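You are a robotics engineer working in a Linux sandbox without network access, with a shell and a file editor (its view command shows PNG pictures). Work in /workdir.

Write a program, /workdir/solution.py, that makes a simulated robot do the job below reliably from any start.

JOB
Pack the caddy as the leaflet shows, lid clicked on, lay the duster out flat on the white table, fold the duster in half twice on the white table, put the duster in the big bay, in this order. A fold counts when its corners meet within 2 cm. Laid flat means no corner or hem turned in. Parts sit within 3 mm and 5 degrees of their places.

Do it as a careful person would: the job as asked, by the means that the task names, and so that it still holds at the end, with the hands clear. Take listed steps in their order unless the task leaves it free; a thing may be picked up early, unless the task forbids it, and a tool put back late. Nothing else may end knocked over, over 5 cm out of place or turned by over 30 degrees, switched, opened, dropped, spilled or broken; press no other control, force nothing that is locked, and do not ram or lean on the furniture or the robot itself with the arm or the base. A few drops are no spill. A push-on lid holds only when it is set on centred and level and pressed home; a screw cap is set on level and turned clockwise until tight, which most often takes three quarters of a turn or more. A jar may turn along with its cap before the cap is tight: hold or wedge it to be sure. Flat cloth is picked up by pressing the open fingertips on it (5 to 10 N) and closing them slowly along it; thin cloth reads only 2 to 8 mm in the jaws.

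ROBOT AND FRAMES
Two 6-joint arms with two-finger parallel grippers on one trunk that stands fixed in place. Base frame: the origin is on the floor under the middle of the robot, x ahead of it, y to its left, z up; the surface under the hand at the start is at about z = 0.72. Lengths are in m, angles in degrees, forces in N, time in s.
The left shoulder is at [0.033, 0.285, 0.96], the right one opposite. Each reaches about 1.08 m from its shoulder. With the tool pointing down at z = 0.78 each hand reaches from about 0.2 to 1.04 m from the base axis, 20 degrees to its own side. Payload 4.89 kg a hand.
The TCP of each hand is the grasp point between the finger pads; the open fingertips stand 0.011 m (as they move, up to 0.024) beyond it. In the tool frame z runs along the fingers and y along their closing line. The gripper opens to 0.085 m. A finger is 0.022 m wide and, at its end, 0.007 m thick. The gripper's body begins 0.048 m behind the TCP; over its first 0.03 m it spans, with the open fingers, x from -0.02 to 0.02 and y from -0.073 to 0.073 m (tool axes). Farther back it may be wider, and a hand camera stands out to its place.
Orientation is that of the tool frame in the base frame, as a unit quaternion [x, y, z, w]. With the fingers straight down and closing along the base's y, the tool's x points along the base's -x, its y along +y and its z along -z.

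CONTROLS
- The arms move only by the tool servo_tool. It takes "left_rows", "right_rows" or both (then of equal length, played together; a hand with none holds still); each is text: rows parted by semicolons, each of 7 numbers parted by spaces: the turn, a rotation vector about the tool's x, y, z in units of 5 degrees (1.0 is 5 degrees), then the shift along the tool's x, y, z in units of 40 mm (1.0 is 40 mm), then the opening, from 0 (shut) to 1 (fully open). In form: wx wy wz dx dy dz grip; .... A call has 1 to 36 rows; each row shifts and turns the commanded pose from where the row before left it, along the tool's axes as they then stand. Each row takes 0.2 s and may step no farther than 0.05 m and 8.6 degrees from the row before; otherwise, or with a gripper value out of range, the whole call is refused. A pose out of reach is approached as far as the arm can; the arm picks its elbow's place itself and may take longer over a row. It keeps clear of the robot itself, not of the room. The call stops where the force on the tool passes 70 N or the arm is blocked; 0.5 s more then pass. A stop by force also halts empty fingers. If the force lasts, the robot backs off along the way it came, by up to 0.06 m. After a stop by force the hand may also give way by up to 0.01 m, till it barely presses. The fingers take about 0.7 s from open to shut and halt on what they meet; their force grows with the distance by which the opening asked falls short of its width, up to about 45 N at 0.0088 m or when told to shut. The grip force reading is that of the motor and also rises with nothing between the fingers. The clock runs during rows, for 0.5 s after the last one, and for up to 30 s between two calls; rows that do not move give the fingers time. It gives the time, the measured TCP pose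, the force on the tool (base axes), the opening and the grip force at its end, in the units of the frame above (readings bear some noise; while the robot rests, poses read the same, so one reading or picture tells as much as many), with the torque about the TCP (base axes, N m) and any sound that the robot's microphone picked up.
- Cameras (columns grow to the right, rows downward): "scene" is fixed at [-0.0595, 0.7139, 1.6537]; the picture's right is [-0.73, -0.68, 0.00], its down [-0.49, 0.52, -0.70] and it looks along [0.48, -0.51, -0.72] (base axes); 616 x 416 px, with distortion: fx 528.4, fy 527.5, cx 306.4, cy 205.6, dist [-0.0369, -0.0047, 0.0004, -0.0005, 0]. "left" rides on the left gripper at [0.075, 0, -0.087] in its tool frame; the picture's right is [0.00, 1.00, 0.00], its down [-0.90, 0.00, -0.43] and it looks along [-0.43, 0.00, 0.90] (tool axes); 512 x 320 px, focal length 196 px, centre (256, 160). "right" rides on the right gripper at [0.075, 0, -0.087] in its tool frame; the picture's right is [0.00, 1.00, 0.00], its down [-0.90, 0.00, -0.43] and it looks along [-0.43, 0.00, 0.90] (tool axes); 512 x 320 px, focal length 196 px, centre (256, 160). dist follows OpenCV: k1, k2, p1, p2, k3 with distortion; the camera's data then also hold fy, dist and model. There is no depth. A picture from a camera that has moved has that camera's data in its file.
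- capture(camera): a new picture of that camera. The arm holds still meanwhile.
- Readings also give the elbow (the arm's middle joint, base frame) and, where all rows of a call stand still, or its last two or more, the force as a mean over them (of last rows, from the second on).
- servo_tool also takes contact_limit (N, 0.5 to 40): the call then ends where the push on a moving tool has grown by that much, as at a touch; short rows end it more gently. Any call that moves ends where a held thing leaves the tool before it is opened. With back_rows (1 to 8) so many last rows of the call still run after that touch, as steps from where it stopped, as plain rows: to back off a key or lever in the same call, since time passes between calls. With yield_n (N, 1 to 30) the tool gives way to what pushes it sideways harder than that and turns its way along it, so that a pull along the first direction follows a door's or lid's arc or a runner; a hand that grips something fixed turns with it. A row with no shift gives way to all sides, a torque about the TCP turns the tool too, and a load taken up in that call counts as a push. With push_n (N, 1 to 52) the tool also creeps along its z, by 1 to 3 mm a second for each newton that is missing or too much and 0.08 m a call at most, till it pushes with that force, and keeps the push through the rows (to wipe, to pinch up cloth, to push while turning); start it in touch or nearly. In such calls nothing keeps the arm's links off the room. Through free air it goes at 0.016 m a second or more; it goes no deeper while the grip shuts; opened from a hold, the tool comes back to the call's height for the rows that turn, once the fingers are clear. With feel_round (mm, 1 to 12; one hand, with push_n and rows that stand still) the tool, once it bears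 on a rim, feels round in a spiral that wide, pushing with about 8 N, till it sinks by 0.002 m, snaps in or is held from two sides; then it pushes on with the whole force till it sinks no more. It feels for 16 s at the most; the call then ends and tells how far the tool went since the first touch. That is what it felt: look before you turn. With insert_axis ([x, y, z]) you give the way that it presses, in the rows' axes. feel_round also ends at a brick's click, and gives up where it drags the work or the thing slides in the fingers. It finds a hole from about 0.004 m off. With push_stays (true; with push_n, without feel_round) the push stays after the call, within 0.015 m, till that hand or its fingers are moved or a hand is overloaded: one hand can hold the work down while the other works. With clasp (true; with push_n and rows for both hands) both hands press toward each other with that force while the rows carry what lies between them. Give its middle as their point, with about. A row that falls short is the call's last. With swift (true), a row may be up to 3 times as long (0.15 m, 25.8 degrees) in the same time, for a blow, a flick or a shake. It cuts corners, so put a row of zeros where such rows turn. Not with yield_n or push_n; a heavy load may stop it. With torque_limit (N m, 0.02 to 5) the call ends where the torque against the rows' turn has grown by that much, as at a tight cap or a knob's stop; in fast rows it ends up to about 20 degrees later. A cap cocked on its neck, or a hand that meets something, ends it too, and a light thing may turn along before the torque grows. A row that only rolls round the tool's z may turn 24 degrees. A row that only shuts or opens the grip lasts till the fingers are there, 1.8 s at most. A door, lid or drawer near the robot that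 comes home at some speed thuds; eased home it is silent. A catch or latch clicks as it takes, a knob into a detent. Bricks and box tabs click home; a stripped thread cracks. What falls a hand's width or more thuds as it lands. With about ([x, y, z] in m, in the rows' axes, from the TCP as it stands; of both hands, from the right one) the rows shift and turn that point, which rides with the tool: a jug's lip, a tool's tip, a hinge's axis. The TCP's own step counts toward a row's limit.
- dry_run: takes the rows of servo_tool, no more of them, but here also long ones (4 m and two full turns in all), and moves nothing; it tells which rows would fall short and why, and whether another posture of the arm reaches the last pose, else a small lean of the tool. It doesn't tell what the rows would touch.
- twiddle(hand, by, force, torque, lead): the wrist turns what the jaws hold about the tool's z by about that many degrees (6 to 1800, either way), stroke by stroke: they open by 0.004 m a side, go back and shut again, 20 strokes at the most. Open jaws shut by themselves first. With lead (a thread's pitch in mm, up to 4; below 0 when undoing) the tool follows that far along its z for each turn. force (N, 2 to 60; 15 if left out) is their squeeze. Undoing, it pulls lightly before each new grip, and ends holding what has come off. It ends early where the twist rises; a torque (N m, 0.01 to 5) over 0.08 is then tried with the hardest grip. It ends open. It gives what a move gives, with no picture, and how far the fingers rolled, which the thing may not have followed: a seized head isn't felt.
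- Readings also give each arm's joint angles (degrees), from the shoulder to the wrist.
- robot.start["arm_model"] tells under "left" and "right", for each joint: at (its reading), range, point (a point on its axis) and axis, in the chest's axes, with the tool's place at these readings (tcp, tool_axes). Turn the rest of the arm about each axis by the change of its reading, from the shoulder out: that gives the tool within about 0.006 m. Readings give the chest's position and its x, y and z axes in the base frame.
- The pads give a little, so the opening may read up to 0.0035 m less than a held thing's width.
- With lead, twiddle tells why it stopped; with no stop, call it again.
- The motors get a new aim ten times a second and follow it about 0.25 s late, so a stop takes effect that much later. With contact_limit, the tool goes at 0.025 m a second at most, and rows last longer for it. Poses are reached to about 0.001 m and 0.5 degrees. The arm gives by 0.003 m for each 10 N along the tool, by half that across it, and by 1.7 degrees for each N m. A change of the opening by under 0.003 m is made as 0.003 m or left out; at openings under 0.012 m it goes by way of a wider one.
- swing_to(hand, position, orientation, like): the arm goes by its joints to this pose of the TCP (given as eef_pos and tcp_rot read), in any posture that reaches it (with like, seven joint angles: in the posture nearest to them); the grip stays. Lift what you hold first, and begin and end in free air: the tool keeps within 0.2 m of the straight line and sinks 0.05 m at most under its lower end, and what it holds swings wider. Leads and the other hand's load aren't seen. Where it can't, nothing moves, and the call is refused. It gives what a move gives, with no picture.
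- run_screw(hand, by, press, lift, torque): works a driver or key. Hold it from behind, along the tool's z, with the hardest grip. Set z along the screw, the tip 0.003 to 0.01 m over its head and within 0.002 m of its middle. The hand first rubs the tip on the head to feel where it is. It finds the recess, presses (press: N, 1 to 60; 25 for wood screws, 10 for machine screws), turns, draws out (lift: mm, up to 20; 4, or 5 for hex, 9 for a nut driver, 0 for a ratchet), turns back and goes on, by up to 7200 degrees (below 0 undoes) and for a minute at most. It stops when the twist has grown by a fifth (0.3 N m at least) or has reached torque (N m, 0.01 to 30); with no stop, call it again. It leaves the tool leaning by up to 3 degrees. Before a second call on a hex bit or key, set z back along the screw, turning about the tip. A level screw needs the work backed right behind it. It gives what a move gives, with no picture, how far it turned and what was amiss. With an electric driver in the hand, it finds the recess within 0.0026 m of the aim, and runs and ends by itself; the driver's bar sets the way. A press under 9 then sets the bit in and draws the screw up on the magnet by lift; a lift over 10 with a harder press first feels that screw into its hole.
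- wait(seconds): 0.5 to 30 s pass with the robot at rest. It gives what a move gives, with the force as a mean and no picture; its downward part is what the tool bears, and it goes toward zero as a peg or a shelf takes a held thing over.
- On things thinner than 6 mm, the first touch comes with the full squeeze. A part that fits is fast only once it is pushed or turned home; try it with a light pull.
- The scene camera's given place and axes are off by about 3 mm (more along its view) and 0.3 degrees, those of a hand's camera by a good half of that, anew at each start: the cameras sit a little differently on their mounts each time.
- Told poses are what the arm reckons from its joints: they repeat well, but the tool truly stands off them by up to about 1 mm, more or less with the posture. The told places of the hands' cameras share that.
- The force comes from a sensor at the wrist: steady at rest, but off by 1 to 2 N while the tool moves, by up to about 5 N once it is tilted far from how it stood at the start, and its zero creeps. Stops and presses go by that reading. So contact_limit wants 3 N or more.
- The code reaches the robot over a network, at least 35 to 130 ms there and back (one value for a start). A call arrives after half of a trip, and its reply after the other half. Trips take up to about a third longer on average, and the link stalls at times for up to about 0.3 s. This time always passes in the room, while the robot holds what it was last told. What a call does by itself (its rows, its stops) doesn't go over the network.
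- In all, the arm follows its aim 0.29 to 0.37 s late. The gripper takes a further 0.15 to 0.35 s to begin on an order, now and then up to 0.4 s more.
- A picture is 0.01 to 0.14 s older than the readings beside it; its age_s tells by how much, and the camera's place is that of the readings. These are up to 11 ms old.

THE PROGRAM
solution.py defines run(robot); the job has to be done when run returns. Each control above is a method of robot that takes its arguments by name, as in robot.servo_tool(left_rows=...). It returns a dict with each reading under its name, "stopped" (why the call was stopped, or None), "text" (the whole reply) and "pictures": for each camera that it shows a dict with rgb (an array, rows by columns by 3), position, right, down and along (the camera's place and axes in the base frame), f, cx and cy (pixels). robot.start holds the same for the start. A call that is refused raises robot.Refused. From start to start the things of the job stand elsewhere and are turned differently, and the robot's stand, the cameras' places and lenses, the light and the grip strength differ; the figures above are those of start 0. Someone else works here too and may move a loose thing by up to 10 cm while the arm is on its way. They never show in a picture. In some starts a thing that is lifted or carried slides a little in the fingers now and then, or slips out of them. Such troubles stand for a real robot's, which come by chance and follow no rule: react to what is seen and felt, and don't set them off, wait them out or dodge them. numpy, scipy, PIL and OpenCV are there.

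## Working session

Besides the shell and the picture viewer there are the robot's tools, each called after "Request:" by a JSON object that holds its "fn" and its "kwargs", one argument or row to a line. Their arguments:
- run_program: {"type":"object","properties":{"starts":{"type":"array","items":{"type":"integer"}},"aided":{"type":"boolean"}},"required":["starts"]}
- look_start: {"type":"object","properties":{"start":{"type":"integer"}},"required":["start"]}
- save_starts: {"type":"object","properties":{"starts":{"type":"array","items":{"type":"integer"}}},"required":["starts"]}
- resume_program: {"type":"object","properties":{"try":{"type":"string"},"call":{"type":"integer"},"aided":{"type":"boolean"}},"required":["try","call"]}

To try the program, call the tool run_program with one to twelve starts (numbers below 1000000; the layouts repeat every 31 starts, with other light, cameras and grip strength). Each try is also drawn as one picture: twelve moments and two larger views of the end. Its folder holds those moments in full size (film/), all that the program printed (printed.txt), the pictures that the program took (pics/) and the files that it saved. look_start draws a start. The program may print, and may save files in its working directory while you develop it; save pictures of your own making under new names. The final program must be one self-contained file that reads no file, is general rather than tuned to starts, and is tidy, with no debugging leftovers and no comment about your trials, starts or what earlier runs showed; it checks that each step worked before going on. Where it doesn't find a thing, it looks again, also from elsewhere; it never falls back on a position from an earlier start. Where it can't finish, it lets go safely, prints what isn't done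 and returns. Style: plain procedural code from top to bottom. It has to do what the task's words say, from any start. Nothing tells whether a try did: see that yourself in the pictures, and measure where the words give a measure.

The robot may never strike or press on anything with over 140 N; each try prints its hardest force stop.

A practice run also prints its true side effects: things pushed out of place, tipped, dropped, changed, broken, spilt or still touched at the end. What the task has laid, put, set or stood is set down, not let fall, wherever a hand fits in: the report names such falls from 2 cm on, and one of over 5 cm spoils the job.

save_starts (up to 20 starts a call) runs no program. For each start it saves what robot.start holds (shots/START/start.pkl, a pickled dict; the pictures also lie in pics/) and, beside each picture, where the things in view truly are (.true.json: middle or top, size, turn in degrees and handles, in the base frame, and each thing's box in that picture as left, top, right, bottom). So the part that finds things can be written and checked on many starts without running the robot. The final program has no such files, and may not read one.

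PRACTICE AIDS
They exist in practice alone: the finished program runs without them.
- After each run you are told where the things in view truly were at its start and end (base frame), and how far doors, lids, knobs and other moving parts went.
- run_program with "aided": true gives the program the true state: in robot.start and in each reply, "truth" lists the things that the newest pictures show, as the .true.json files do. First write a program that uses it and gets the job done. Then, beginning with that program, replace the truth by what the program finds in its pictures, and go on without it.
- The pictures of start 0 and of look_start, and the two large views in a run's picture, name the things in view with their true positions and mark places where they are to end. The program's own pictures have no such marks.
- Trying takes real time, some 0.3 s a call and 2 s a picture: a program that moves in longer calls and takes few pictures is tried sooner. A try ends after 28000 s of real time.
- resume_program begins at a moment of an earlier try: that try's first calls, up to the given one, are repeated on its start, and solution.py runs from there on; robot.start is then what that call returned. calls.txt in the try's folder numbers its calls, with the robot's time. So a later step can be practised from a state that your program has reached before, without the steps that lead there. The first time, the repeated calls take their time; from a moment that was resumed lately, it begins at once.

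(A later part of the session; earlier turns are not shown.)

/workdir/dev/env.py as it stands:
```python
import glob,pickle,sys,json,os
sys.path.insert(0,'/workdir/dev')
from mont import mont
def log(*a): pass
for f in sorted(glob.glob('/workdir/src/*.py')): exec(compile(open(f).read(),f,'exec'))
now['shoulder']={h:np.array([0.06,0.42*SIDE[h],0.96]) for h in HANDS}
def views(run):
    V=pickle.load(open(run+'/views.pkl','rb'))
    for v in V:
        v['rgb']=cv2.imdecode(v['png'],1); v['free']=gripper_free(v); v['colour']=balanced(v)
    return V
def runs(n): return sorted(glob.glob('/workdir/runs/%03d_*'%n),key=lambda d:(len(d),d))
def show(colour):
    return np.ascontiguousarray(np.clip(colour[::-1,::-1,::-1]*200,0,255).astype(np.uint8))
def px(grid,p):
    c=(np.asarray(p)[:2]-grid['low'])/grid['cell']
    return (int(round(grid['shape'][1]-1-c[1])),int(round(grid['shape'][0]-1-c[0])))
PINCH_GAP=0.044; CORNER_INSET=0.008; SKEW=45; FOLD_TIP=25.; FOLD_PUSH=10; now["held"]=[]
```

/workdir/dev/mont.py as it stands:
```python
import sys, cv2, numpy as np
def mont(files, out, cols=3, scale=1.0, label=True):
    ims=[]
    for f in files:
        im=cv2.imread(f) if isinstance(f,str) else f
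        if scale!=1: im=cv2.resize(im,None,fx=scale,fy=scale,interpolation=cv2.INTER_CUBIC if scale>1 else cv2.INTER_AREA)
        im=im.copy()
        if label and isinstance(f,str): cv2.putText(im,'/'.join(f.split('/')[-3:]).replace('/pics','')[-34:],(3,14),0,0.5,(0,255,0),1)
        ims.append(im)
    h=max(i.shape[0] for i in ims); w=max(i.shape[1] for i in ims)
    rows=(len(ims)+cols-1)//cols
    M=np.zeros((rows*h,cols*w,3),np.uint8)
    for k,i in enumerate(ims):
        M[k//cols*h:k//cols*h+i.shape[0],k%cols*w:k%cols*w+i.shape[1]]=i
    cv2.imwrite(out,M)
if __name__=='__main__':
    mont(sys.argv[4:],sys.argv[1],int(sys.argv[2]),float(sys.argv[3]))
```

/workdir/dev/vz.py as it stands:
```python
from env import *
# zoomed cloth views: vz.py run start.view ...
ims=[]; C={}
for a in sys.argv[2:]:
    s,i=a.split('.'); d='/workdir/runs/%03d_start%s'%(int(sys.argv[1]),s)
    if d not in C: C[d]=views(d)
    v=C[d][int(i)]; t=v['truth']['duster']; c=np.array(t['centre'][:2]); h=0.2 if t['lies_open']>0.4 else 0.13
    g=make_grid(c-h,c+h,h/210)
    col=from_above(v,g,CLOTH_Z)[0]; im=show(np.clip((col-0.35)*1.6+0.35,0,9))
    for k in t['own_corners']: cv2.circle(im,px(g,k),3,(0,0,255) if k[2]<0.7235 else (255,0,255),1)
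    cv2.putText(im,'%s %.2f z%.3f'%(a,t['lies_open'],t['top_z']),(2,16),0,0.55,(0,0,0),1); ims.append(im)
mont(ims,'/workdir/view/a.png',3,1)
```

View /workdir/view/a.png

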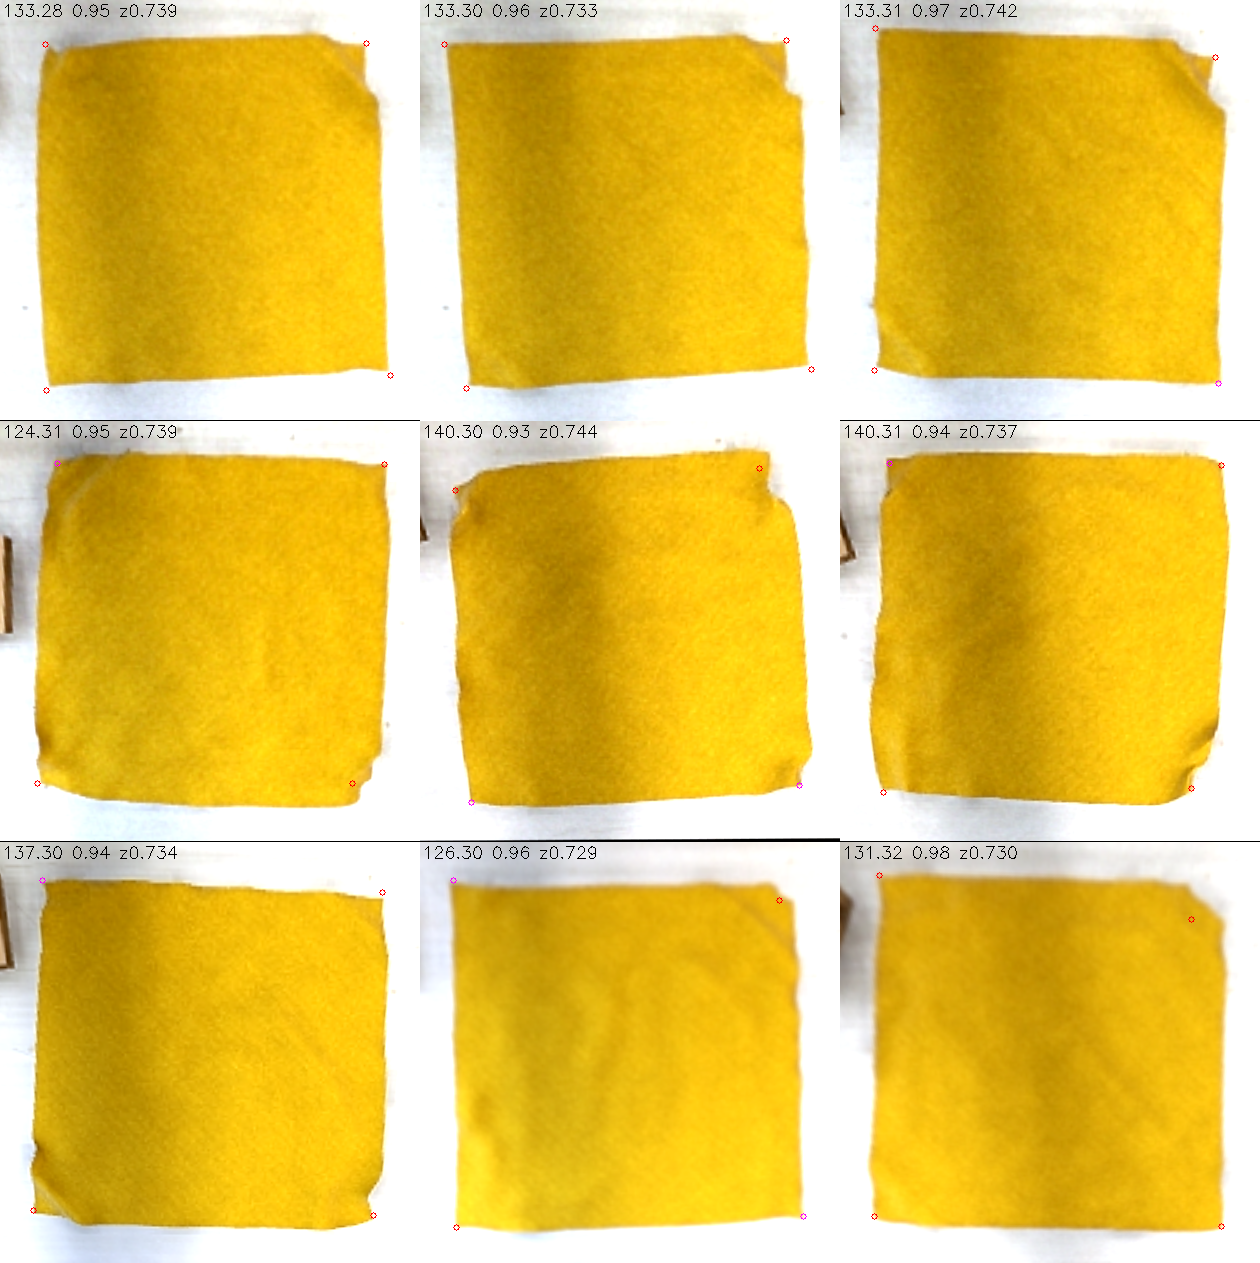

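```bash
cd /workdir && grep -n -A200 "^MEET flat" runs/017_start125/log.txt | grep -v dry | sed -E 's/ \[\[0\..*$//; s/<fold_in_half//' | cut -c1-210 | head -70; python3 dev/vz.py 17 125.31 125.34 125.36
```

```text
279:MEET flat [317, 324, 330, 332, 455, 466] 0.96 0.73
281-LAY 32 [225.0] cost 2.5045 way [-0.7071, -0.7071] spin 45.2688 [0.5666, 0.0315, 0.748, -90.2688, 0.0, 0.0] [0.5652, -0.2624, 0.748, 89.7312, 0.0, 0.0]
282-#211 460.9 take_grips<carry_out   L15[0.5653 0.0307 0.7989|-90.3 0.1 0.1] F[0.6, 0.0, 0.1] w0.0500 R15[0.5656 -0.2635 0.7994|89.8 -0.1 -0.4] F[0.9, -0.2, -0.1] w0.0500
283-   K [[734, 51, 721], [724, -273, 724], [407, -281, 730], [402, 49, 721]]
284-#212 462.0 pinch<take_grips   L2[0.5674 0.0318 0.7486|-90.3 0.1 0.1] F[0.1, 0.8, 0.7] w0.0500
285-   K [[734, 51, 721], [724, -273, 724], [407, -281, 730], [402, 49, 721]]
286-#213 470.7 pinch<take_grips<carry_out {'push_n': 10}  L10[0.5666 0.0307 0.7451|-90.3 0.3 -0.2] F[1.0, -1.4, 9.0] w0.0020
287-   K [[714, 62, 721], [725, -267, 724], [402, -273, 722], [424, 60, 721]]
288-#214 471.8 pinch<take_grips<carry_out   L2[0.5659 0.0317 0.7472|-90.3 0.2 -0.2] F[0.6, 0.1, -0.6] w0.0020
289-   K [[714, 62, 721], [725, -267, 724], [402, -273, 722], [423, 60, 721]]
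290-PINCH left 0.05 6 10 0.002
291-#215 472.9 pinch<take_grips   R2[0.5655 -0.2630 0.7481|89.8 0.1 0.2] F[0.1, 0.0, 0.3] w0.0500
292-   K [[714, 62, 721], [725, -267, 724], [402, -273, 722], [423, 60, 721]]
293-#216 476.4 pinch<take_grips<carry_out {'push_n': 10}  R10[0.5654 -0.2622 0.7451|89.8 0.2 -0.1] F[-2.7, -0.7, 12.9] w0.0020
294-   K [[716, 55, 721], [707, -272, 724], [422, -282, 723], [417, 52, 721]]
295-#217 477.5 pinch<take_grips<carry_out   R2[0.5650 -0.2622 0.7473|89.8 0.2 -0.1] F[0.4, 0.0, -0.5] w0.0020
296-   K [[716, 55, 721], [707, -272, 724], [423, -282, 723], [417, 52, 721]]
297-PINCH right 0.05 6 10 0.002
298-#218 480.8 carry_out   L13[0.5745 0.0881 0.9185|-44.8 -0.1 -0.3] F[0.8, 0.3, -0.4] w0.0020 R13[0.7831 -0.1207 0.9173|135.0 -0.3 -0.1] F[0.4, 0.0, -0.2] w0.0020
299-   K [[569, 116, 745], [784, -127, 748], [786, -142, 749], [564, 104, 743]]
300-#219 483.7 carry_out   L11[0.4259 -0.0582 0.7610|-45.2 17.6 17.8] F[2.0, 0.5, 0.2] w0.0020 R11[0.6333 -0.2664 0.7606|134.8 17.6 17.7] F[0.1, 0.9, -1.2] w0.0020
301-   K [[523, 71, 721], [750, -163, 723], [752, -179, 721], [523, 66, 721]]
302-#220 485.4 carry_out   L5[0.4178 -0.0671 0.7521|-45.0 17.6 17.5] F[1.1, 0.8, -0.3] w0.0020 R5[0.6262 -0.2749 0.7531|134.8 17.6 17.7] F[0.3, 1.0, -0.5] w0.0020
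303-   K [[516, 64, 721], [744, -171, 724], [746, -187, 721], [516, 58, 721]]
304-#221 486.9 set_jaws<slip_off   L1[0.4179 -0.0671 0.7521|-45.0 17.6 17.5] F[0.8, 0.9, 0.2] w0.0200 R1[0.6262 -0.2749 0.7531|134.8 17.6 17.7] F[0.1, 0.8, -0.8] w0.0200
305-   K [[516, 64, 721], [744, -171, 724], [745, -187, 721], [517, 59, 721]]
306-#222 488.8 slip_off   L6[0.4003 -0.0851 0.8220|-44.9 17.7 17.4] F[1.1, 0.6, -0.8] w0.0200 R6[0.6085 -0.2929 0.8224|134.8 17.6 17.7] F[-0.1, 0.3, -1.5] w0.0200
307-   K [[516, 64, 721], [744, -171, 724], [745, -187, 721], [517, 59, 721]]
308-#223 496.4 overhead<look_at_duster   L34[0.4513 0.4496 1.0820|-0.1 0.0 0.3] F[0.6, -0.7, -1.1] w0.0853 R34[0.5703 -0.1784 1.1117|-89.8 0.2 9.8] F[0.5, -0.5, -0.5] w0.0853
309-#224 capture 33 right overhead<look_at_duster<measure_sheet
310-#225 502.8 overhead<look_at_duster   L27[0.4490 0.4493 1.0799|-0.1 0.0 0.3] F[0.3, 0.6, -0.1] w0.0853 R27[0.5728 -0.0587 1.1117|89.9 -0.3 -9.8] F[0.3, -0.1, 0.4] w0.0853
311-#226 capture 34 right overhead<look_at_duster<measure_sheet
312-SHEET2 0.4958 [0.3307, 0.16, 0.339, 0.1648] [0.0027, 0.001, 0.0144, 0.005] [0.001, 0.0019, 0.0017, 0.0006] [-0.0004, 0.0031]
313-MEET fold1 [5, 16, 323, 327, 335, 340] 0.51 0.737
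315-LAY 34 [180.0] cost 3.8409 way [-1.0, 0.0] spin 44.9519 [0.6257, -0.0667, 0.7489, -134.9519, -9.5002, -9.5161] [0.5271, -0.1655, 0.7489, 45.0481, 9.5002, 9.5161]
316-#228 508.3 take_grips<carry_out   L22[0.6253 -0.0695 0.8028|-135.0 -9.5 -10.0] F[1.1, 0.2, 0.3] w0.0564 R22[0.5277 -0.1662 0.7991|45.1 9.7 9.5] F[-0.1, 0.3, -0.6] w0.0564
317-   K [[516, 64, 721], [744, -171, 724], [745, -187, 721], [517, 59, 721]]
318-#229 509.4 pinch<take_grips   L2[0.6259 -0.0665 0.7481|-135.0 -9.5 -9.3] F[0.6, -0.6, 0.0] w0.0564
319-   K [[516, 64, 721], [744, -171, 724], [745, -187, 721], [517, 59, 721]]
320-#230 513.3 pinch<take_grips<carry_out {'push_n': 10}  L10[0.6247 -0.0678 0.7472|-134.8 -9.4 -9.6] F[0.6, 0.5, 8.5] w0.0108
321-   K [[548, 58, 721], [735, -138, 723], [743, -161, 721], [547, 53, 721]]
322-#231 514.4 pinch<take_grips<carry_out   L2[0.6242 -0.0673 0.7475|-134.9 -9.6 -9.8] F[0.0, -0.2, -0.1] w0.0108
323-   K [[547, 58, 721], [735, -137, 723], [743, -160, 721], [547, 53, 721]]
324-PINCH left 0.056 6 10 0.0108
325-#232 515.5 pinch<take_grips   R2[0.5267 -0.1651 0.7485|45.1 9.5 9.4] F[-0.6, 0.2, -0.3] w0.0564
326-   K [[547, 58, 721], [735, -137, 723], [743, -160, 721], [547, 53, 721]]
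327-#233 524.4 pinch<take_grips<carry_out {'push_n': 10}  R10[0.5294 -0.1646 0.7468|45.1 9.7 9.6] F[0.3, -0.3, 12.5] w0.0027
328-   K [[527, 43, 722], [721, -157, 724], [728, -179, 721], [529, 40, 721]]
329-#234 525.5 pinch<take_grips<carry_out   R2[0.5286 -0.1646 0.7479|45.0 9.5 9.5] F[0.0, 0.0, -0.4] w0.0027
330-   K [[528, 44, 722], [721, -158, 724], [728, -179, 721], [530, 41, 721]]
331-PINCH right 0.056 6 10 0.0027
332-#235 528.6 carry_out   L12[0.7178 -0.0497 0.9183|-90.2 0.1 -13.5] F[-0.2, -0.1, -0.8] w0.0104 R12[0.7188 -0.1918 0.9176|89.5 0.1 13.7] F[-0.6, 0.5, 0.0] w0.0027
333-   K [[707, -40, 749], [712, -45, 761], [698, -113, 721], [683, -101, 721]]
334-#236 531.5 carry_out   L11[0.5128 -0.0493 0.7630|-90.1 24.8 -13.4] F[1.4, 0.9, 0.6] w0.0076 R11[0.5128 -0.1919 0.7637|90.3 24.7 13.5] F[-0.1, 1.0, -1.0] w0.0027
335-   K [[647, -26, 721], [656, -44, 726], [697, -108, 721], [651, -111, 721]]
336-#237 533.2 carry_out   L5[0.5018 -0.0498 0.7542|-89.7 25.0 -13.1] F[1.6, 0.8, 0.5] w0.0076 R5[0.5010 -0.1906 0.7534|90.0 25.3 13.3] F[0.3, 1.1, -1.1] w0.0027
337-   K [[643, -29, 721], [649, -45, 727], [690, -114, 721], [644, -114, 721]]
338-#238 534.5 set_jaws<slip_off   L1[0.5019 -0.0498 0.7542|-89.7 25.0 -13.1] F[1.6, 1.0, 0.0] w0.0196 R1[0.5010 -0.1906 0.7534|90.0 25.3 13.3] F[0.1, 1.1, -1.1] w0.0196
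339-   K [[644, -29, 721], [649, -45, 727], [690, -114, 721], [644, -114, 721]]
340-#239 536.5 slip_off   L6[0.4770 -0.0499 0.8242|-89.7 24.8 -13.1] F[1.6, 0.4, 0.0] w0.0196 R6[0.4763 -0.1910 0.8242|90.0 25.5 13.3] F[0.4, 1.2, -1.1] w0.0196
341-   K [[644, -29, 721], [649, -45, 727], [690, -114, 721], [644, -114, 721]]
342-#240 543.0 overhead<look_at_duster   L29[0.4502 0.4505 1.0794|-0.2 0.3 -0.1] F[0.7, -0.3, -1.1] w0.0853 R29[0.5737 -0.1783 1.1107|-90.2 -0.2 10.0] F[0.0, 0.2, -0.3] w0.0853
343-#241 capture 35 right overhead<look_at_duster<measure_sheet
344-#242 549.3 overhead<look_at_duster   L27[0.4501 0.4504 1.0794|-0.2 0.3 -0.1] F[-0.2, -0.3, 0.0] w0.0853 R27[0.5845 -0.0687 1.1112|90.2 0.0 -9.9] F[0.3, -0.4, 0.1] w0.0853
345-#243 capture 36 right overhead<look_at_duster<measure_sheet
346-SHEET2 0.2768 [0.1581, 0.1833, 0.1901, 0.2021] [0.008, 0.0022, 0.0204, 0.0427] [0.0013, 0.0026, 0.0342, 0.0148] [-0.0004, 0.0038]
347-MEET fold2 [18, 46, 69, 80, 85, 97] 0.29 0.755
350-Traceback (most recent call last):
351-  File "solution.py", line 1763, in run
352-    _run(Logged(robot))
```

View /workdir/view/a.png

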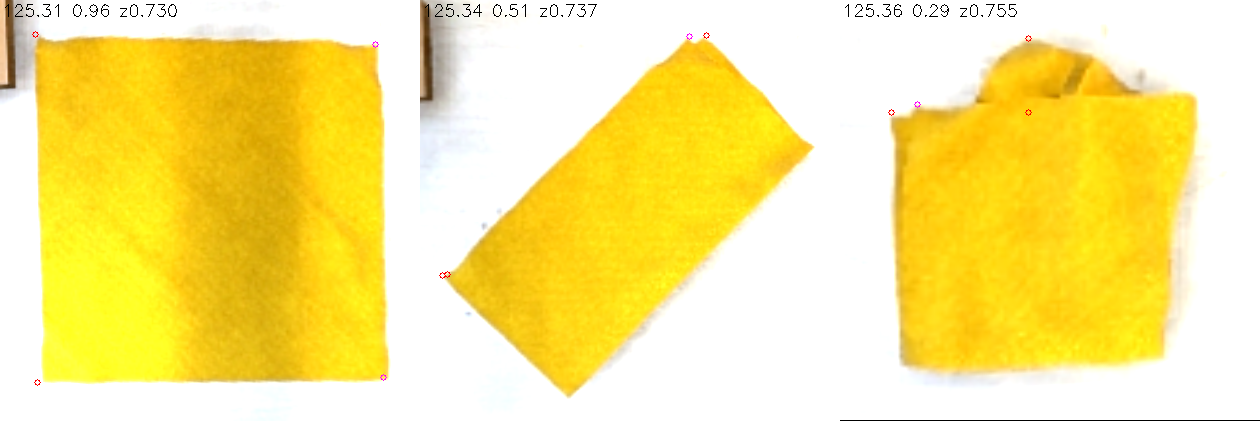

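```bash
cd /workdir && cat > dev/t.py <<'E'
from env import *
for s in (131,126,149):
    V=views('/workdir/runs/017_start%d'%s); last=None
    for i,v in enumerate(V):
        t=v['truth'].get('brush holder')
        k=t and (tuple(np.round(t.get('middle',t.get('centre',t.get('top'))),2)),round(t.get('turn',0)/5)*5)
        if k!=last: print(s,i,v['call'],k,v['who'][:2])
        last=k
print(t)
E
python3 dev/t.py; grep -n "stopped" runs/017_start124/log.txt | grep -v "force on the tool changed" | cut -c1-330; grep -B7 -A1 "TROUBLE" runs/017_start149/log.txt runs/017_start127/log.txt | grep -v dry | sed -E 's/^runs.017_start//; s/<lay_out_flat//; s/.log.txt//' | cut -c1-230
```

```text
131 0 2 ((np.float64(0.88), np.float64(0.14), np.float64(0.73)), 0) ['look_over', 'find_caddy']
131 28 155 ((np.float64(0.88), np.float64(0.13), np.float64(0.74)), 0) ['overhead', 'look_at_duster']
126 0 2 ((np.float64(0.67), np.float64(0.11), np.float64(0.73)), 0) ['look_over', 'find_caddy']
126 28 160 ((np.float64(0.67), np.float64(0.12), np.float64(0.73)), 0) ['overhead', 'look_at_duster']
149 0 2 ((np.float64(0.73), np.float64(0.16), np.float64(0.73)), 0) ['look_over', 'find_caddy']
{'name': 'brush holder', 'centre': [0.726, 0.161, 0.73], 'size': [0.044, 0.09, 0.02], 'yaw': -85.0, 'tilt': 0, 'foot_top_z': [0.72, 0.74]}
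175:#126 251.9 carry_out<lay_out_flat   L4[0.2250 -0.0281 1.0792|-90.6 0.1 0.2] F[0.2, 0.3, 0.5] w0.0015 R4[0.2235 -0.3428 1.0788|29.9 -0.1 -0.4] F[-0.2, 0.1, 1.1] w0.0000 stopped in row 4 (right hand): the held thing left the tool; the commanded pose is now the measured one
176:TROUBLE the arm did not get where it was sent (stopped in row 4 (right hand): the held thing left the tool; the commanded pose is now the measured one)
262:#194 425.6 pinch<take_grips<carry_out<lay_out_flat {'push_n': 8}  R10[0.3286 -0.2804 0.7462|-32.2 -3.3 2.6] F[1.3, -0.3, 5.7] w0.0167 stops so far: 1, the hardest at 70 N stopped in row 7 (right hand): the force on the tool passed its limit at 70 N (the readings are from after the stop); the commanded pose is now the measure
149-#173 365.7 pinch<take_grips<carry_out {'push_n': 8}  R10[0.7108 -0.2051 0.7459|26.2 0.6 -0.5] F[0.1, -0.1, 9.5] w0.0021
149-#174 366.8 pinch<take_grips<carry_out   R2[0.7098 -0.2061 0.7473|26.2 0.1 -0.1] F[-0.2, -0.1, -0.2] w0.0018
149-PINCH right 0.044 6 8 0.0018
149-#175 371.5 carry_out   L20[0.3273 0.0737 1.0799|-30.2 -0.2 0.3] F[0.6, -0.3, -0.2] w0.0021 R20[0.3275 -0.1908 1.0790|29.5 0.1 -0.1] F[1.6, -3.7, -0.3] w0.0018
149-#176 373.1 carry_out {'contact_limit': 3}  L2[0.3272 0.0881 1.0794|-30.3 -0.4 0.5] F[0.2, -0.6, -0.5] w0.0021 R2[0.3270 -0.2057 1.0788|30.0 0.1 -0.2] F[-0.3, -0.6, 0.0] w0.0000 stopped in row 1 (right hand): the force on the t
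149-SPAN 0.2691 0.2941
149-#177 374.6 carry_out   L4[0.3278 0.0839 1.0792|-29.7 0.1 0.1] F[0.1, -0.1, -0.6] w0.0021 R4[0.3275 -0.2020 1.0790|30.0 0.1 -0.1] F[0.0, -0.4, -0.8] w0.0000
149:TROUBLE the duster slipped
149-#178 379.5 drop_everything   L21[0.5733 -0.0607 0.7756|-29.7 0.3 -0.1] F[0.2, 0.1, 0.0] w0.0021
--
149-#219 485.1 pinch<take_grips<carry_out {'push_n': 8}  R10[0.6977 0.0277 0.7461|105.6 -0.1 -0.1] F[-1.2, 0.1, 8.8] w0.0059
149-#220 486.9 pinch<take_grips<carry_out   R2[0.6978 0.0271 0.7492|105.5 0.2 0.0] F[0.6, 0.0, 2.8] w0.0018
149-PINCH right 0.044 6 8 0.0018
149-#221 491.8 carry_out   L21[0.3261 0.0667 1.0784|-30.3 0.4 0.0] F[0.0, -0.6, -0.3] w0.0021 R21[0.3298 -0.1863 1.0797|30.4 -0.6 0.1] F[0.3, 0.7, -0.7] w0.0018
149-#222 493.1 carry_out {'contact_limit': 3}  L4[0.3260 0.0737 1.0789|-30.1 0.3 0.1] F[-0.2, -0.1, -0.2] w0.0021 R4[0.3295 -0.1932 1.0802|29.9 -0.2 -0.3] F[-0.3, 0.1, -0.6] w0.0000 stopped in row 2 (left hand): the force on the t
149-SPAN 0.2517 0.2671
149-#223 494.6 carry_out   L4[0.3280 0.0703 1.0783|-30.0 -0.2 0.1] F[-0.1, -0.8, -0.2] w0.0021 R4[0.3278 -0.1886 1.0791|30.4 0.2 0.2] F[-0.3, -0.5, -0.2] w0.0000
149:TROUBLE the duster slipped
149-#224 499.5 drop_everything   L21[0.5726 -0.0589 0.7753|-30.0 -0.2 0.1] F[0.4, -0.9, 0.2] w0.0021
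--
127-#122 258.6 pinch<take_grips<carry_out   L2[0.6046 0.0912 0.7470|-3.4 -0.1 -0.1] F[0.1, 0.7, -0.8] w0.0019
127-PINCH left 0.044 6 8 0.0019
127-#123 259.7 pinch<take_grips   R2[0.7806 -0.1090 0.7491|86.3 -0.0 -0.2] F[-0.1, 0.4, -0.3] w0.0439
127-#124 263.9 pinch<take_grips<carry_out {'push_n': 8}  R10[0.7797 -0.1090 0.7451|86.6 0.3 0.3] F[-0.4, 1.4, 8.4] w0.0012
127-#125 265.0 pinch<take_grips<carry_out   R2[0.7799 -0.1094 0.7467|86.6 -0.1 -0.1] F[0.0, 1.1, 0.1] w0.0012
127-PINCH right 0.044 6 8 0.0012
127-#126 269.2 carry_out   L18[0.4820 0.0815 1.0796|-44.0 -0.2 0.4] F[-0.4, 0.0, -0.8] w0.0019 R18[0.4855 -0.1837 1.0777|46.2 0.5 0.2] F[0.3, 0.8, -0.6] w0.0000 stopped in row 18 (right hand): the held thing left the tool; the com
127:TROUBLE the arm did not get where it was sent (stopped in row 18 (right hand): the held thing left the tool; the commanded pose is now the measured one)
127-#127 274.1 drop_everything   L21[0.7238 -0.0519 0.7742|-44.0 -0.2 0.4] F[0.1, 0.0, 0.2] w0.0019
--
127-LAY 30 [1.6577, 0.0] cost 3.3605 way [0.0, -1.0] spin 55.4577 [0.7297, -0.2944, 0.749, -55.4577, 0.0, 0.0]
127-#169 382.9 take_grips<carry_out   L12[0.4506 0.4497 1.0804|-0.2 -0.1 0.3] F[-0.6, -0.4, -0.4] w0.0848 R12[0.7286 -0.2941 0.7994|-55.4 -0.3 0.0] F[0.8, 0.8, 0.5] w0.0444
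127-#170 384.1 pinch<take_grips   R2[0.7295 -0.2944 0.7495|-55.4 -0.3 0.0] F[0.2, 0.6, 0.5] w0.0444
127-#171 392.8 pinch<take_grips<carry_out {'push_n': 8}  R10[0.7305 -0.2941 0.7452|-55.3 0.5 -0.1] F[-0.2, -0.6, 8.5] w0.0076
127-#172 394.0 pinch<take_grips<carry_out   R2[0.7298 -0.2950 0.7480|-55.4 0.3 -0.0] F[0.6, 0.5, -0.1] w0.0076
127-PINCH right 0.044 6 8 0.0076
127-#173 396.4 carry_out   R25[0.7287 -0.2936 1.0520|-55.3 0.4 0.2] F[0.0, -0.1, 0.1] w0.0000 stopped in row 10 (right hand): the held thing left the tool; the commanded pose is now the measured one
127:TROUBLE the arm did not get where it was sent (stopped in row 10 (right hand): the held thing left the tool; the commanded pose is now the measured one)
127-#174 398.6 set_jaws<drop_everything   L2[0.4506 0.4496 1.0804|-0.3 -0.1 0.3] F[-0.6, -0.5, -0.7] w0.0499 R2[0.7288 -0.2936 1.0520|-55.3 0.2 0.3] F[0.2, -0.1, -0.2] w0.0499
```

```bash
cd /workdir && cat src/d_packing.py
```

```text
# ---------------------------------------------------------------- finding the way among the things

PACKER = "left"


def gripper_balls(p, gap):
    """The hand as balls: their middles in the base frame and their radii."""
    half, tip = gap / 2, tip_length(gap)
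    balls = [(x, side * (half + 0.004), z, 0.004) for x in (-0.007, 0.0, 0.007) for side in (-1, 1) for z in (tip - 0.004, tip - 0.018)]
    balls += [(0.0, side * y, z, radius) for side in (-1, 1) for y, z, radius in
              ((half + 0.011, tip - 0.036, 0.013), (half / 2 + 0.034, -0.04, 0.016), (0.053, -0.066, 0.02), (0.018, -0.066, 0.02))]
    balls += [(0.0, 0.0, -0.11, 0.042)] + [(0.08, y, -0.1, 0.02) for y in (-0.02, 0.02)]
    balls = np.array(balls)
    return p[:3] + balls[:, :3] @ axes(p).T, balls[:, 3]


def clearance(middles, radii, beside):
    """The least gap between the balls and the known things, other than those named."""
    things = []
    for name, place in now["places"].items():
        if name == "caddy":
            things += [(place, CADDY_SIZE, PLATE_Z, False),
                       (np.append(in_base(place, BAY_MIDDLE), place[2]), (0.23, CADDY_SIZE[1]), WALL_Z, False)]
        elif name == "holder":
            things.append((place, HOLDER_SIZE, HOLDER_Z, False))
        elif name not in beside:
            part = PARTS[name]
            things.append((place, part["size"], now["feet"][name] + part["height"], part["round"]))
    least = 1.0
    for place, size, top, rounded in things:
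        local = spun(middles[:, :2] - place[:2], -place[2])
        aside = np.linalg.norm(local, axis=1) - size[0] / 2 if rounded else np.linalg.norm(np.maximum(np.abs(local) - np.array(size) / 2, 0), axis=1)
        least = min(least, (np.hypot(np.maximum(aside, 0), np.maximum(middles[:, 2] - top, 0)) - radii).min())
    if now.get("heap") is not None:
        aside = np.linalg.norm(middles[:, None, :2] - now["heap"], axis=2).min(1)
        least = min(least, (np.hypot(aside, np.maximum(middles[:, 2] - 0.745, 0)) - radii).min() + 0.006)
    return least


def way_round(a, b):
    """The level stations from pose a to pose b that keep the hand away from the leaflet behind the caddy."""
    caddy = now["places"]["caddy"]
    local = [spun(p[:2] - caddy[:2], -caddy[2]) for p in (a, b)]
    if max(local[0][0], local[1][0]) < 0.1 or max(local[0][1], local[1][1]) < -0.2:
        return [a, b]
    corner = in_base(caddy, [0.05, min(local[0][1], local[1][1])])
    return [a, np.concatenate([corner, (a[2:] + b[2:]) / 2]), b]


def travel(robot, p, **options):
    """Bring the empty packing hand to a pose, over the top of everything on the table."""
    here = where(PACKER)
    z = max(0.86, here[2], p[2])
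    stations = way_round(at_height(here, z), at_height(p, z)) if length(here[:2] - p[:2]) > 0.03 else []
    go(robot, {PACKER: [leaned_to_reach(PACKER, station) for station in stations] + [p]}, rest=1, **options)


def look_over(robot, spot, height=0.45):
    p = viewpoint(PACKER, np.array(spot, float), height)
    here = where(PACKER)
    go(robot, {PACKER: [leaned_to_reach(PACKER, at_height(here, max(here[2], min(p[2], 1.05)))), p],
               "right": [at_height(where("right"), max(1.0, where("right")[2])), rest_pose("right")]}, rest=1, opening=FULL_OPEN)
    return snap(robot, PACKER)


# ---------------------------------------------------------------- looking for things

def find_caddy(robot):
    """Find the caddy from high above, and give the views that were taken."""
    views = []
    for spot in ((0.44, 0.12), (0.68, 0.08), (0.6, 0.35), (0.6, -0.15)):
        views.append(look_over(robot, spot))
        place = find_thing(views, "caddy", (0.25, -0.3), (1.0, 0.7), (4, 2)) if len(views) > 1 else None
        if place is not None:
            now["places"]["caddy"] = place
            return views
    raise Trouble("the caddy is not to be seen")


def find_parts(robot, names, views=()):
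    """Find loose things from high above, looking from more places while any is missing."""
    caddy, views, missing = now["places"]["caddy"], list(views), list(names)
    if len(views) < 2 or caddy[0] > 0.6:
        views.append(look_over(robot, caddy[:2] + [0.12, -0.24]))
    for spot in ((-0.08, -0.24), (0.2, -0.3), (0.0, -0.45), (0.0, 0.0), None):
        for name in list(missing):
            place = find_thing(views, name, caddy[:2] + [-0.2, -0.6], caddy[:2] + [0.38, -0.11], (3, 2))
            if place is not None:
                missing.remove(name)
                note_place(views, name, place)
        if not missing:
            outline = duster_outline(views, caddy[:2] + [0.0, -0.46])
            now["heap"] = None if outline is None else outline[::10]
            return
        if spot:
            views = views[-1:] + [look_over(robot, caddy[:2] + spot, 0.4)]
    raise Trouble("the %s is not to be seen" % missing[0])


def note_place(views, name, place):
    if name == "holder":
        fill_holder(views, place)
    else:
        now["places"][name], now["feet"][name] = place, TABLE_Z


def caddy_views(views, held=()):
    hiding = [standing_solid(name, 0.003) for name in now["packed"]] + list(held)
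    return [covered(view, hiding) for view in views]


def learn_camera(robot):
    """See the pockets from three sides, which tells how the hand's camera really sits on its mount."""
    for _ in range(3):
        caddy = now["places"]["caddy"]
        views = []
        for yaw in (-80, 0, 100):
            travel(robot, leaned_to_reach(PACKER, pose(in_base(caddy, [-0.1, -0.01]), 0.82, yaw)))
            views.append(snap(robot, PACKER))
        fit = fit_outlines(caddy_views(views), caddy, outline_model("caddy"), (10, 5, 2, 2), ["mount"])
        log("MOUNT", fit["mount"], fit["match"], fit["place"])  # dev
        if fit["match"] > 0.8:
            now["places"]["caddy"], now["mount"][PACKER] = fit["place"], now["mount"][PACKER] + fit["mount"]
            return
        find_caddy(robot)
    raise Trouble("the caddy's pockets do not show clearly")


# ---------------------------------------------------------------- taking a part

def hold_of(p, xy, foot):
    """A hand's pose as it would be if the part that it grips stood at the origin and the hand headed along x."""
    return pose(spun(p[:2] - xy, -p[3]), p[2] - foot, 0.0, spun(p[4:], -p[3]))


def holding_at(hold, place, z):
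    """The hand's pose that puts the foot of the held part at a place."""
    return pose(in_base(place, hold[:2]), z + hold[2], place[2], spun(hold[4:], place[2]))


def held_foot(hold, p):
    return np.append(p[:2] - spun(hold[:2], p[3]), p[3]), p[2] - hold[2]


def seated_pose(name, hold):
    """The hand's pose that seats a part. The stick goes in with the jaws across the row of pockets."""
    return holding_at(hold, seat_of(name) + [0, 0, -90 if name == "stick" else 0], PARTS[name]["rest"])


def plan_grasp(name):
    """The pose and opening for taking a part, clear of its neighbours and with the least lean, and what it will read.

    A cork that is only in reach by its ends is taken so, to be brought nearer."""
    part, place, foot = PARTS[name], now["places"][name], now["feet"][name]
    options = []
    for yaw in np.arange(-110, 151, 10) if part["round"] else wrap(place[2], 90) + np.arange(-90, 181, 90):
        by_ends = name == "cork" and abs(wrap(yaw - place[2], 180)) > 45
        thick = part["size"][0 if by_ends else 1]
        for p in level_poses(PACKER, place[:2], foot + part["grip"], yaw, thick, most=40):
            if by_ends or reachable(PACKER, seated_pose(name, hold_of(p, place[:2], foot))):
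                for spare in (0.024, 0.012):
                    room = min(clearance(*gripper_balls(raised(p, up), thick + spare), [name]) for up in (0.0, 0.015))
                    cost = abs(yaw - 20) / 200 + length(p[4:]) / 25 + max(0.0, 0.008 - room) / 0.003 + (0.024 - spare) * 40
                    options.append((cost + 2 * by_ends, p, thick + spare, thick))
                break
    if not options:
        raise Trouble("the %s is out of reach" % name)
    return min(options, key=lambda option: option[0])[1:]


def hover_over(name, p):
    return leaned_to_reach(PACKER, at_height(p, max(p[2] + 0.03, now["feet"][name] + PARTS[name]["height"] + 0.042)))


def look_closely(robot, name):
    """Hover over a part till it is seen right under the hand. Gives the plan to take it, or None."""
    slim = name in ("brush", "stick")
    for _ in range(4):
        p = plan_grasp(name)[0]
        over, views = hover_over(name, p), []
        for yaw in (math.copysign(65, 40 - p[3]), 0)[not slim:]:
            travel(robot, leaned_to_reach(PACKER, over + [0, 0, 0, yaw, 0, 0]), opening=FULL_OPEN)
            views.append(snap(robot, PACKER))
        sought = "holder" if name in now["in holder"] else name
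        if sought in TOPS:
            known = now["places"][sought]
            fit = fit_outlines(views[-1:], known, outline_model(sought), (9, 4, 2))
            place = fit["place"] if fit["match"] > 0.85 else find_thing(views[-1:], sought, known[:2] - 0.14, known[:2] + 0.14, (7, 3, 2))
            if place is None:
                find_parts(robot, [sought])
                continue
            note_place(views, sought, place)
        if slim:
            fit = fit_outlines(views, now["places"][name], outline_model(name, now["feet"][name]), (5, 2, 2))
            log("SLIM", name, fit["place"] - now["places"][name], fit["match"])  # dev
            if fit["match"] < 0.55:
                continue
            now["places"][name] = fit["place"] if sought == name else np.append(fit["place"][:2], now["places"][name][2])
        grasp = plan_grasp(name)
        if length(grasp[0][:2] - over[:2]) < 0.012:
            if ("colours", name) not in now:
                learn_colours(views, name)
            return grasp
    return None


def holds():
    return abs(width(PACKER) - now["thick"]) < 0.004


def grip_at(robot, p, over, gap, thick, doubt=0.004):
    """Go from a pose over a part down onto it and shut the jaws. Tells whether they hold it; if not, they come back."""
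    now["thick"] = thick
    go(robot, {PACKER: over}, opening=gap, rest=1)
    if not move(robot, {PACKER: p}, contact_limit=5, rest=1) or miss(PACKER, p) < 0.005:
        set_jaws(robot, [PACKER], max(0.0, thick - 0.012), 3)
        move(robot, {PACKER: where(PACKER)}, opening=0.0)
        if abs(width(PACKER) - thick) < doubt:
            now["thick"] = width(PACKER) if doubt > 0.004 else thick
            return True
    set_jaws(robot, [PACKER], gap)
    move(robot, {PACKER: np.atleast_2d(over)[::-1]})
    return False


def take(robot, name):
    """Grip a part that stands on the table or in the holder. Gives the hold, or None."""
    for _ in range(3):
        grasp = look_closely(robot, name)
        if grasp is None:
            break
        p, gap, thick = grasp
        top = now["feet"][name] + PARTS[name]["height"]
        if grip_at(robot, p, [hover_over(name, p), at_height(p, max(p[2], top + 0.03))], gap, thick):
            grip, place = where(PACKER), now["places"][name]
            across = toward(grip[3] + 90)
            return hold_of(grip, place[:2] + across * ((grip[:2] - place[:2]) @ across + now["jaws off"]), now["feet"][name])
    return None


# ---------------------------------------------------------------- putting a part in

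def carry(robot, name, load, goal):
    """Carry a load, given as points in the tool's axes, to a pose, as low as the things on the way allow.

    Tells whether it is still held."""
    here = where(PACKER)
    stations = way_round(here, at_height(goal, here[2]))
    route = np.vstack([np.linspace(a, b, 20) for a, b in zip(stations, stations[1:])])
    for p in route:
        while p[2] < 0.9:
            points = p[:3] + load @ axes(p).T
            if min(clearance(*gripper_balls(p, now["thick"]), [name]), clearance(points, 0.0, [name]), points[:, 2].min() - TABLE_Z) > 0.01:
                break
            p[2] += 0.003
    route[:, 2] = np.maximum.accumulate(ndimage.maximum_filter1d(route[:, 2], 5))
    stopped = move(robot, {PACKER: route[0]}, speed=0.08) or move(robot, {PACKER: [*route, goal]}, speed=0.15, rest=1)
    if stopped and holds():
        move(robot, {PACKER: [at_height(where(PACKER), route[-1, 2]), route[-1], goal]}, speed=0.1, rest=1)
    if holds() and miss(PACKER, goal) > 0.008:
        raise Trouble("the %s could not be carried to its place" % name)
    return holds()


def load_of(name, hold):
    return (part_solid(name, 0.0)[::5 if PARTS[name]["round"] else 1] - hold[:3]) @ axes(hold)


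def note_caddy(place):
    now["places"]["caddy"] = place
    now["places"].update({name: seat_of(name) for name in now["packed"]})


def refit_caddy(view, hiding):
    """Correct the caddy's place from a close view. Tells whether it showed there."""
    fit = refit(caddy_views([view], hiding), now["places"]["caddy"], outline_model("caddy"))
    log("CADDY", fit["place"] - now["places"]["caddy"], fit["match"])  # dev
    if fit["match"] > 0.75:
        note_caddy(fit["place"])
    return fit["match"] > 0.75


def aim(robot, name, hold):
    """Hold the part over its seat and see the two together. Gives the hold as it is seen, or None if the part is lost."""
    for _ in range(4):
        over = raised(seated_pose(name, hold), 0.024 if name == "lid" else 0.036)
        if not carry(robot, name, load_of(name, hold), over):
            return None
        view = snap(robot, PACKER)
        place, foot = held_foot(hold, view["pose"])
        if name in ("tin", "lid"):
            fit = refit([view], place, outline_model(name, foot), ["rise"])
            off = spun(fit["place"][:2] - place[:2], -place[2])
            log("HELD", name, off, fit["rise"], fit["match"])  # dev
            if fit["match"] > 0.7:
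                hold = hold - [*off, fit["rise"], 0, 0, 0]
                now["jaws off"] = np.clip(now["jaws off"] + off[1], -0.002, 0.002)
        if refit_caddy(view, [in_base(place, part_solid(name, foot, 0.004))]):
            return hold
        if move(robot, {PACKER: leaned_to_reach(PACKER, raised(over, 0.1))}, rest=1):
            return None
        spot = now["places"]["caddy"][:2]
        place, foot = held_foot(hold, where(PACKER))
        view = covered(snap(robot, PACKER), [in_base(place, part_solid(name, foot, 0.004))])
        place = find_thing([view], "caddy", spot - 0.14, spot + 0.14, (8, 4, 2))
        if place is not None:
            note_caddy(place)
    raise Trouble("the caddy does not show clearly")


def lower_in(robot, name, seated):
    """Lower the held part into its seat, feeling round if it meets the rim. Tells whether it got past the rim."""
    rim = 0.006 if name == "lid" else PLATE_Z - FLOOR_Z
    move(robot, {PACKER: [at_height(seated, where(PACKER)[2] - 0.006), raised(seated, -0.003)]}, contact_limit=5)
    for radius, enough in ((2, 0.003), (4, rim - 0.0035)):
        log("DEPTH", name, where(PACKER)[:3] - seated[:3])  # dev
        if where(PACKER)[2] - seated[2] > enough and holds():
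            down = (axes(where(PACKER)).T @ [0.0, 0.0, -1.0]).tolist()
            play(robot, {PACKER: [(where(PACKER), 0.0)] * 2}, push_n=12, feel_round=radius, insert_axis=down)
    return where(PACKER)[2] - seated[2] < rim - 0.002 and holds()


def release(robot, rise):
    """Open the jaws a little and draw them up off the part."""
    set_jaws(robot, [PACKER], now["thick"] + 0.009)
    move(robot, {PACKER: leaned_to_reach(PACKER, raised(where(PACKER), rise))}, speed=0.12)
    set_jaws(robot, [PACKER], FULL_OPEN)


def set_down(robot, name, load, grips):
    """Stand the load on a clear spot of the table, the hand turned as one of these poses. Gives the spot, or None."""
    options = []
    for grip in grips:
        points = load @ axes(grip).T
        for spot in in_base(now["places"]["caddy"], grid_places(make_grid((-0.12, -0.33), (0.17, -0.16), 0.025)).reshape(-1, 2)):
            p = np.concatenate([spot - points.mean(0)[:2], [TABLE_Z - points[:, 2].min()], grip[3:]])
            if reachable(PACKER, p) and reachable(PACKER, raised(p, 0.03)):
                room = min(0.06, clearance(with_height([spot], TABLE_Z), 0.0, [name]) - 0.02, 3 * clearance(*gripper_balls(p, now["thick"] + 0.01), [name]))
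                options.append((0.05 * abs(length(spot - now["shoulder"][PACKER][:2]) - 0.6) + abs(grip[3]) / 20000 - room, p, spot))
    if not options:
        raise Trouble("there is no room to set the %s down" % name)
    _, p, spot = min(options, key=lambda option: option[0])
    if not carry(robot, name, load, raised(p, 0.018)):
        return None
    move(robot, {PACKER: raised(p, -0.012)}, contact_limit=4)
    release(robot, PARTS[name]["height"] + 0.02)
    return spot


def turned_about(p, yaws):
    return [pose(p, p[2], yaw, spun(p[4:], yaw - p[3])) for yaw in yaws]


# ---------------------------------------------------------------- when a part has got away

def look_for(robot, name):
    """Find how a part lies that is not where it should be, beginning under the hand."""
    spot = tips(PACKER)[:2]
    caddy = now["places"]["caddy"]
    for reach, z, yaws in ((0.1, 0.86, (-60, 25, 110)), (0.3, 1.08, (-60, 25, 110)), (0.1, 0.86, (-90, 0, 90)), (0.4, 1.08, (-90, 0, 90))):
        stand = spot if z < 1 else in_base(caddy, [-0.05, -0.14])
        views = []
        for yaw in yaws:
            travel(robot, leaned_to_reach(PACKER, pose(np.minimum(stand, [caddy[0] + 0.05, 9]) if stand[1] > caddy[1] - 0.18 else stand, z, yaw)), opening=FULL_OPEN)
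            views.append(snap(robot, PACKER))
        lie = find_lie(views, name, stand, reach)
        if lie is not None and z < 1 and length(lie[:2] - spot) < 0.07:
            refit_caddy(views[1], [lying(np.vstack(pieces_of(name)) * 1.2, lie)])
            return lie
        spot = spot if lie is None else lie[:2]
    raise Trouble("the %s got away and is not to be seen" % name)


def own_axes(name, lie):
    """A part's axes as it lies, turned over if it is the same either way up, and its tilt."""
    frame = turn(lie[3:])
    if name in ("cork", "stick") and frame[2, 2] < 0:
        frame = frame * [1, -1, -1]
    return frame, math.degrees(math.acos(np.clip(frame[2, 2], -1, 1)))


def bring_to_table(robot, name, lie):
    """Grip a part however it lies and set it on the table, tipped upright if the hand has room to lean."""
    frame, tilt = own_axes(name, lie)
    corners = lying(np.vstack(pieces_of(name)), lie)
    tipping = 0.0 if tilt < 35 else min(tilt, 90.0)
    if tipping and tilt < 150:
        headings = heading(frame[:, 2]) + np.array([0, 180])
    else:
        headings = np.arange(0, 360, 20) if PARTS[name]["round"] else heading(frame[:, 0]) + np.arange(0, 360, 90)
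    options = []
    for yaw in wrap(headings - 20) + 20:
        way = toward(yaw) * (-1 if tilt >= 150 or toward(yaw) @ frame[:2, 2] > 0 else 1)
        thick = np.ptp(corners[:, :2] @ toward(yaw + 90))
        for lean, tipped in ((0.55 * tipping, tipping), (0.0, 0.0), (15.0, 0.0), (-15.0, 0.0), (30.0, 0.0), (-30.0, 0.0)):
            spot = lie[:2] + way * min(0.008, PARTS[name]["height"] / 2 - 0.008) * tipped / 90
            for depth in (0.012, 0.002):
                p = tips_pose(spot, max(corners[:, 2].min() + 0.002, lie[2] - depth), yaw, way * lean, thick)
                gap = min(FULL_OPEN, thick + 0.018)
                balls = gripper_balls(p, gap)
                if reachable(PACKER, p) and (balls[0][:, 2] - balls[1])[-2:].min() > TABLE_Z + 0.025:
                    cost = max(0.0, 0.004 - clearance(*balls, [name])) / 0.001 + 2 * (tipped < tipping) + abs(lean) / 200 + abs(yaw) / 400 - 30 * depth
                    options.append((cost, p, gap, thick, p - [0, 0, 0, 0, *(way * tipped)]))
    if not options:
        raise Trouble("the %s lies out of reach" % name)
    _, p, gap, thick, tipped = min(options, key=lambda option: option[0])
    log("BRING", name, tilt, _, p, thick, tipped[4:])  # dev
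    travel(robot, leaned_to_reach(PACKER, raised(p, 0.09)), opening=gap)
    if grip_at(robot, p, raised(p, corners[:, 2].max() - lie[2] + 0.025), gap, thick, 0.009):
        p = where(PACKER)
        if not move(robot, {PACKER: raised(p, 0.004 + 0.035 * (miss(PACKER, tipped) > 0.02))}, speed=0.08):
            set_down(robot, name, (corners - p[:3]) @ axes(p), turned_about(tipped, (-45, 0, 45, 90, 135)))


def recover(robot, name):
    """Find a part that got away and stand it on the table again. Tells whether it turned out to sit in its seat."""
    part = PARTS[name]
    now["in holder"].discard(name)
    for _ in range(6):
        set_jaws(robot, [PACKER], min(FULL_OPEN, width(PACKER) + 0.01))
        move(robot, {PACKER: leaned_to_reach(PACKER, at_height(where(PACKER), max(0.86, where(PACKER)[2])))}, speed=0.12)
        lie = look_for(robot, name)
        frame, tilt = own_axes(name, lie)
        foot = lie[2] - part["height"] / 2
        now["places"][name], now["feet"][name] = np.append(lie[:2], wrap(heading(frame[:, 0]), 180)), TABLE_Z
        if tilt < 12 and length(lie[:2] - seat_of(name)[:2]) < 0.004 and foot < part["rest"] + 0.004:
            return True
        if tilt < 25 and foot < TABLE_Z + 0.008 and clearance(with_height([lie], TABLE_Z), 0.0, list(PARTS)) > part["size"][1] / 2:
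            return False
        bring_to_table(robot, name, lie)
    raise Trouble("the %s could not be stood up again" % name)


# ---------------------------------------------------------------- packing

def sits_right(robot, name):
    """Look at a part that was just let go in its seat: the cork by its colour, the others by their outlines."""
    view, rest = snap(robot, PACKER), PARTS[name]["rest"]
    refit_caddy(view, [in_base(seat_of(name), part_solid(name, rest, 0.004))])
    if name == "cork":
        views = with_likeness([view], name)
        scores = [lie_score(views, pieces_of(name), upright_lie(name, seat_of(name) + [*aside, 0.0], rest))[0]
                  for aside in [(0.0, 0.0)] + [toward(way) * 0.009 for way in range(0, 360, 45)]]
        log("SITS", name, np.array(scores).round())  # dev
        return scores[0] > 0 and np.argmax(scores) == 0
    fit = fit_outlines([view], seat_of(name), outline_model(name, rest), (5, 2))
    log("SITS", name, fit["place"] - seat_of(name), fit["match"])  # dev
    return fit["match"] > 0.4 and length(fit["place"][:2] - seat_of(name)[:2]) < 0.0035


def press_lid(robot):
    """Press the lid home with the shut fingertips. Tells whether it clicked."""
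    top = PARTS["lid"]["rest"] + PARTS["lid"]["height"]
    p = level_pose(PACKER, seat_of("lid")[:2], top + 0.003, 0.0, 0.0)
    go(robot, {PACKER: raised(p, 0.015)}, opening=0.0, rest=2)
    for push in (28, 40):
        go(robot, {PACKER: p}, speed=0.08)
        play(robot, {PACKER: [(p, 0.0)] * 10}, push_n=push)
        move(robot, {PACKER: raised(p, 0.015)}, speed=0.08)
        if now["clicks"]:
            return True
    return False


def put_in(robot, name):
    """One try to take a part and seat it. Tells whether it now sits in its seat."""
    hold = take(robot, name)
    if hold is None:
        if ("colours", name) not in now or name in now["in holder"]:
            raise Trouble("the %s could not be gripped" % name)
        return recover(robot, name)
    now["in holder"].discard(name)
    now["clicks"] = 0
    by_ends = now["thick"] > PARTS[name]["size"][1]
    for _ in range(0 if by_ends else 2):
        hold = aim(robot, name, hold)
        if hold is None:
            return recover(robot, name)
        if lower_in(robot, name, seated_pose(name, hold)):
            release(robot, PARTS[name]["height"] - PARTS[name]["grip"] + 0.025)
            return sits_right(robot, name) or recover(robot, name)
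        if not holds():
            return recover(robot, name)
    set_down(robot, name, load_of(name, hold), turned_about(hold, (-50, 130) if by_ends else (0, 40)))
    return recover(robot, name)


def pack(robot, name):
    for _ in range(6):
        if put_in(robot, name):
            now["places"][name], now["feet"][name] = seat_of(name), PARTS[name]["rest"]
            if name != "lid" or press_lid(robot):
                now["packed"].append(name)
                return
            bring_to_table(robot, name, look_for(robot, name))
            recover(robot, name)
    raise Trouble("the %s would not go into its place" % name)


def pack_caddy(robot):
    views = find_caddy(robot)
    find_parts(robot, ("holder", "cork", "tin", "lid"), views)
    learn_camera(robot)
    for name in PARTS:
        pack(robot, name)
```

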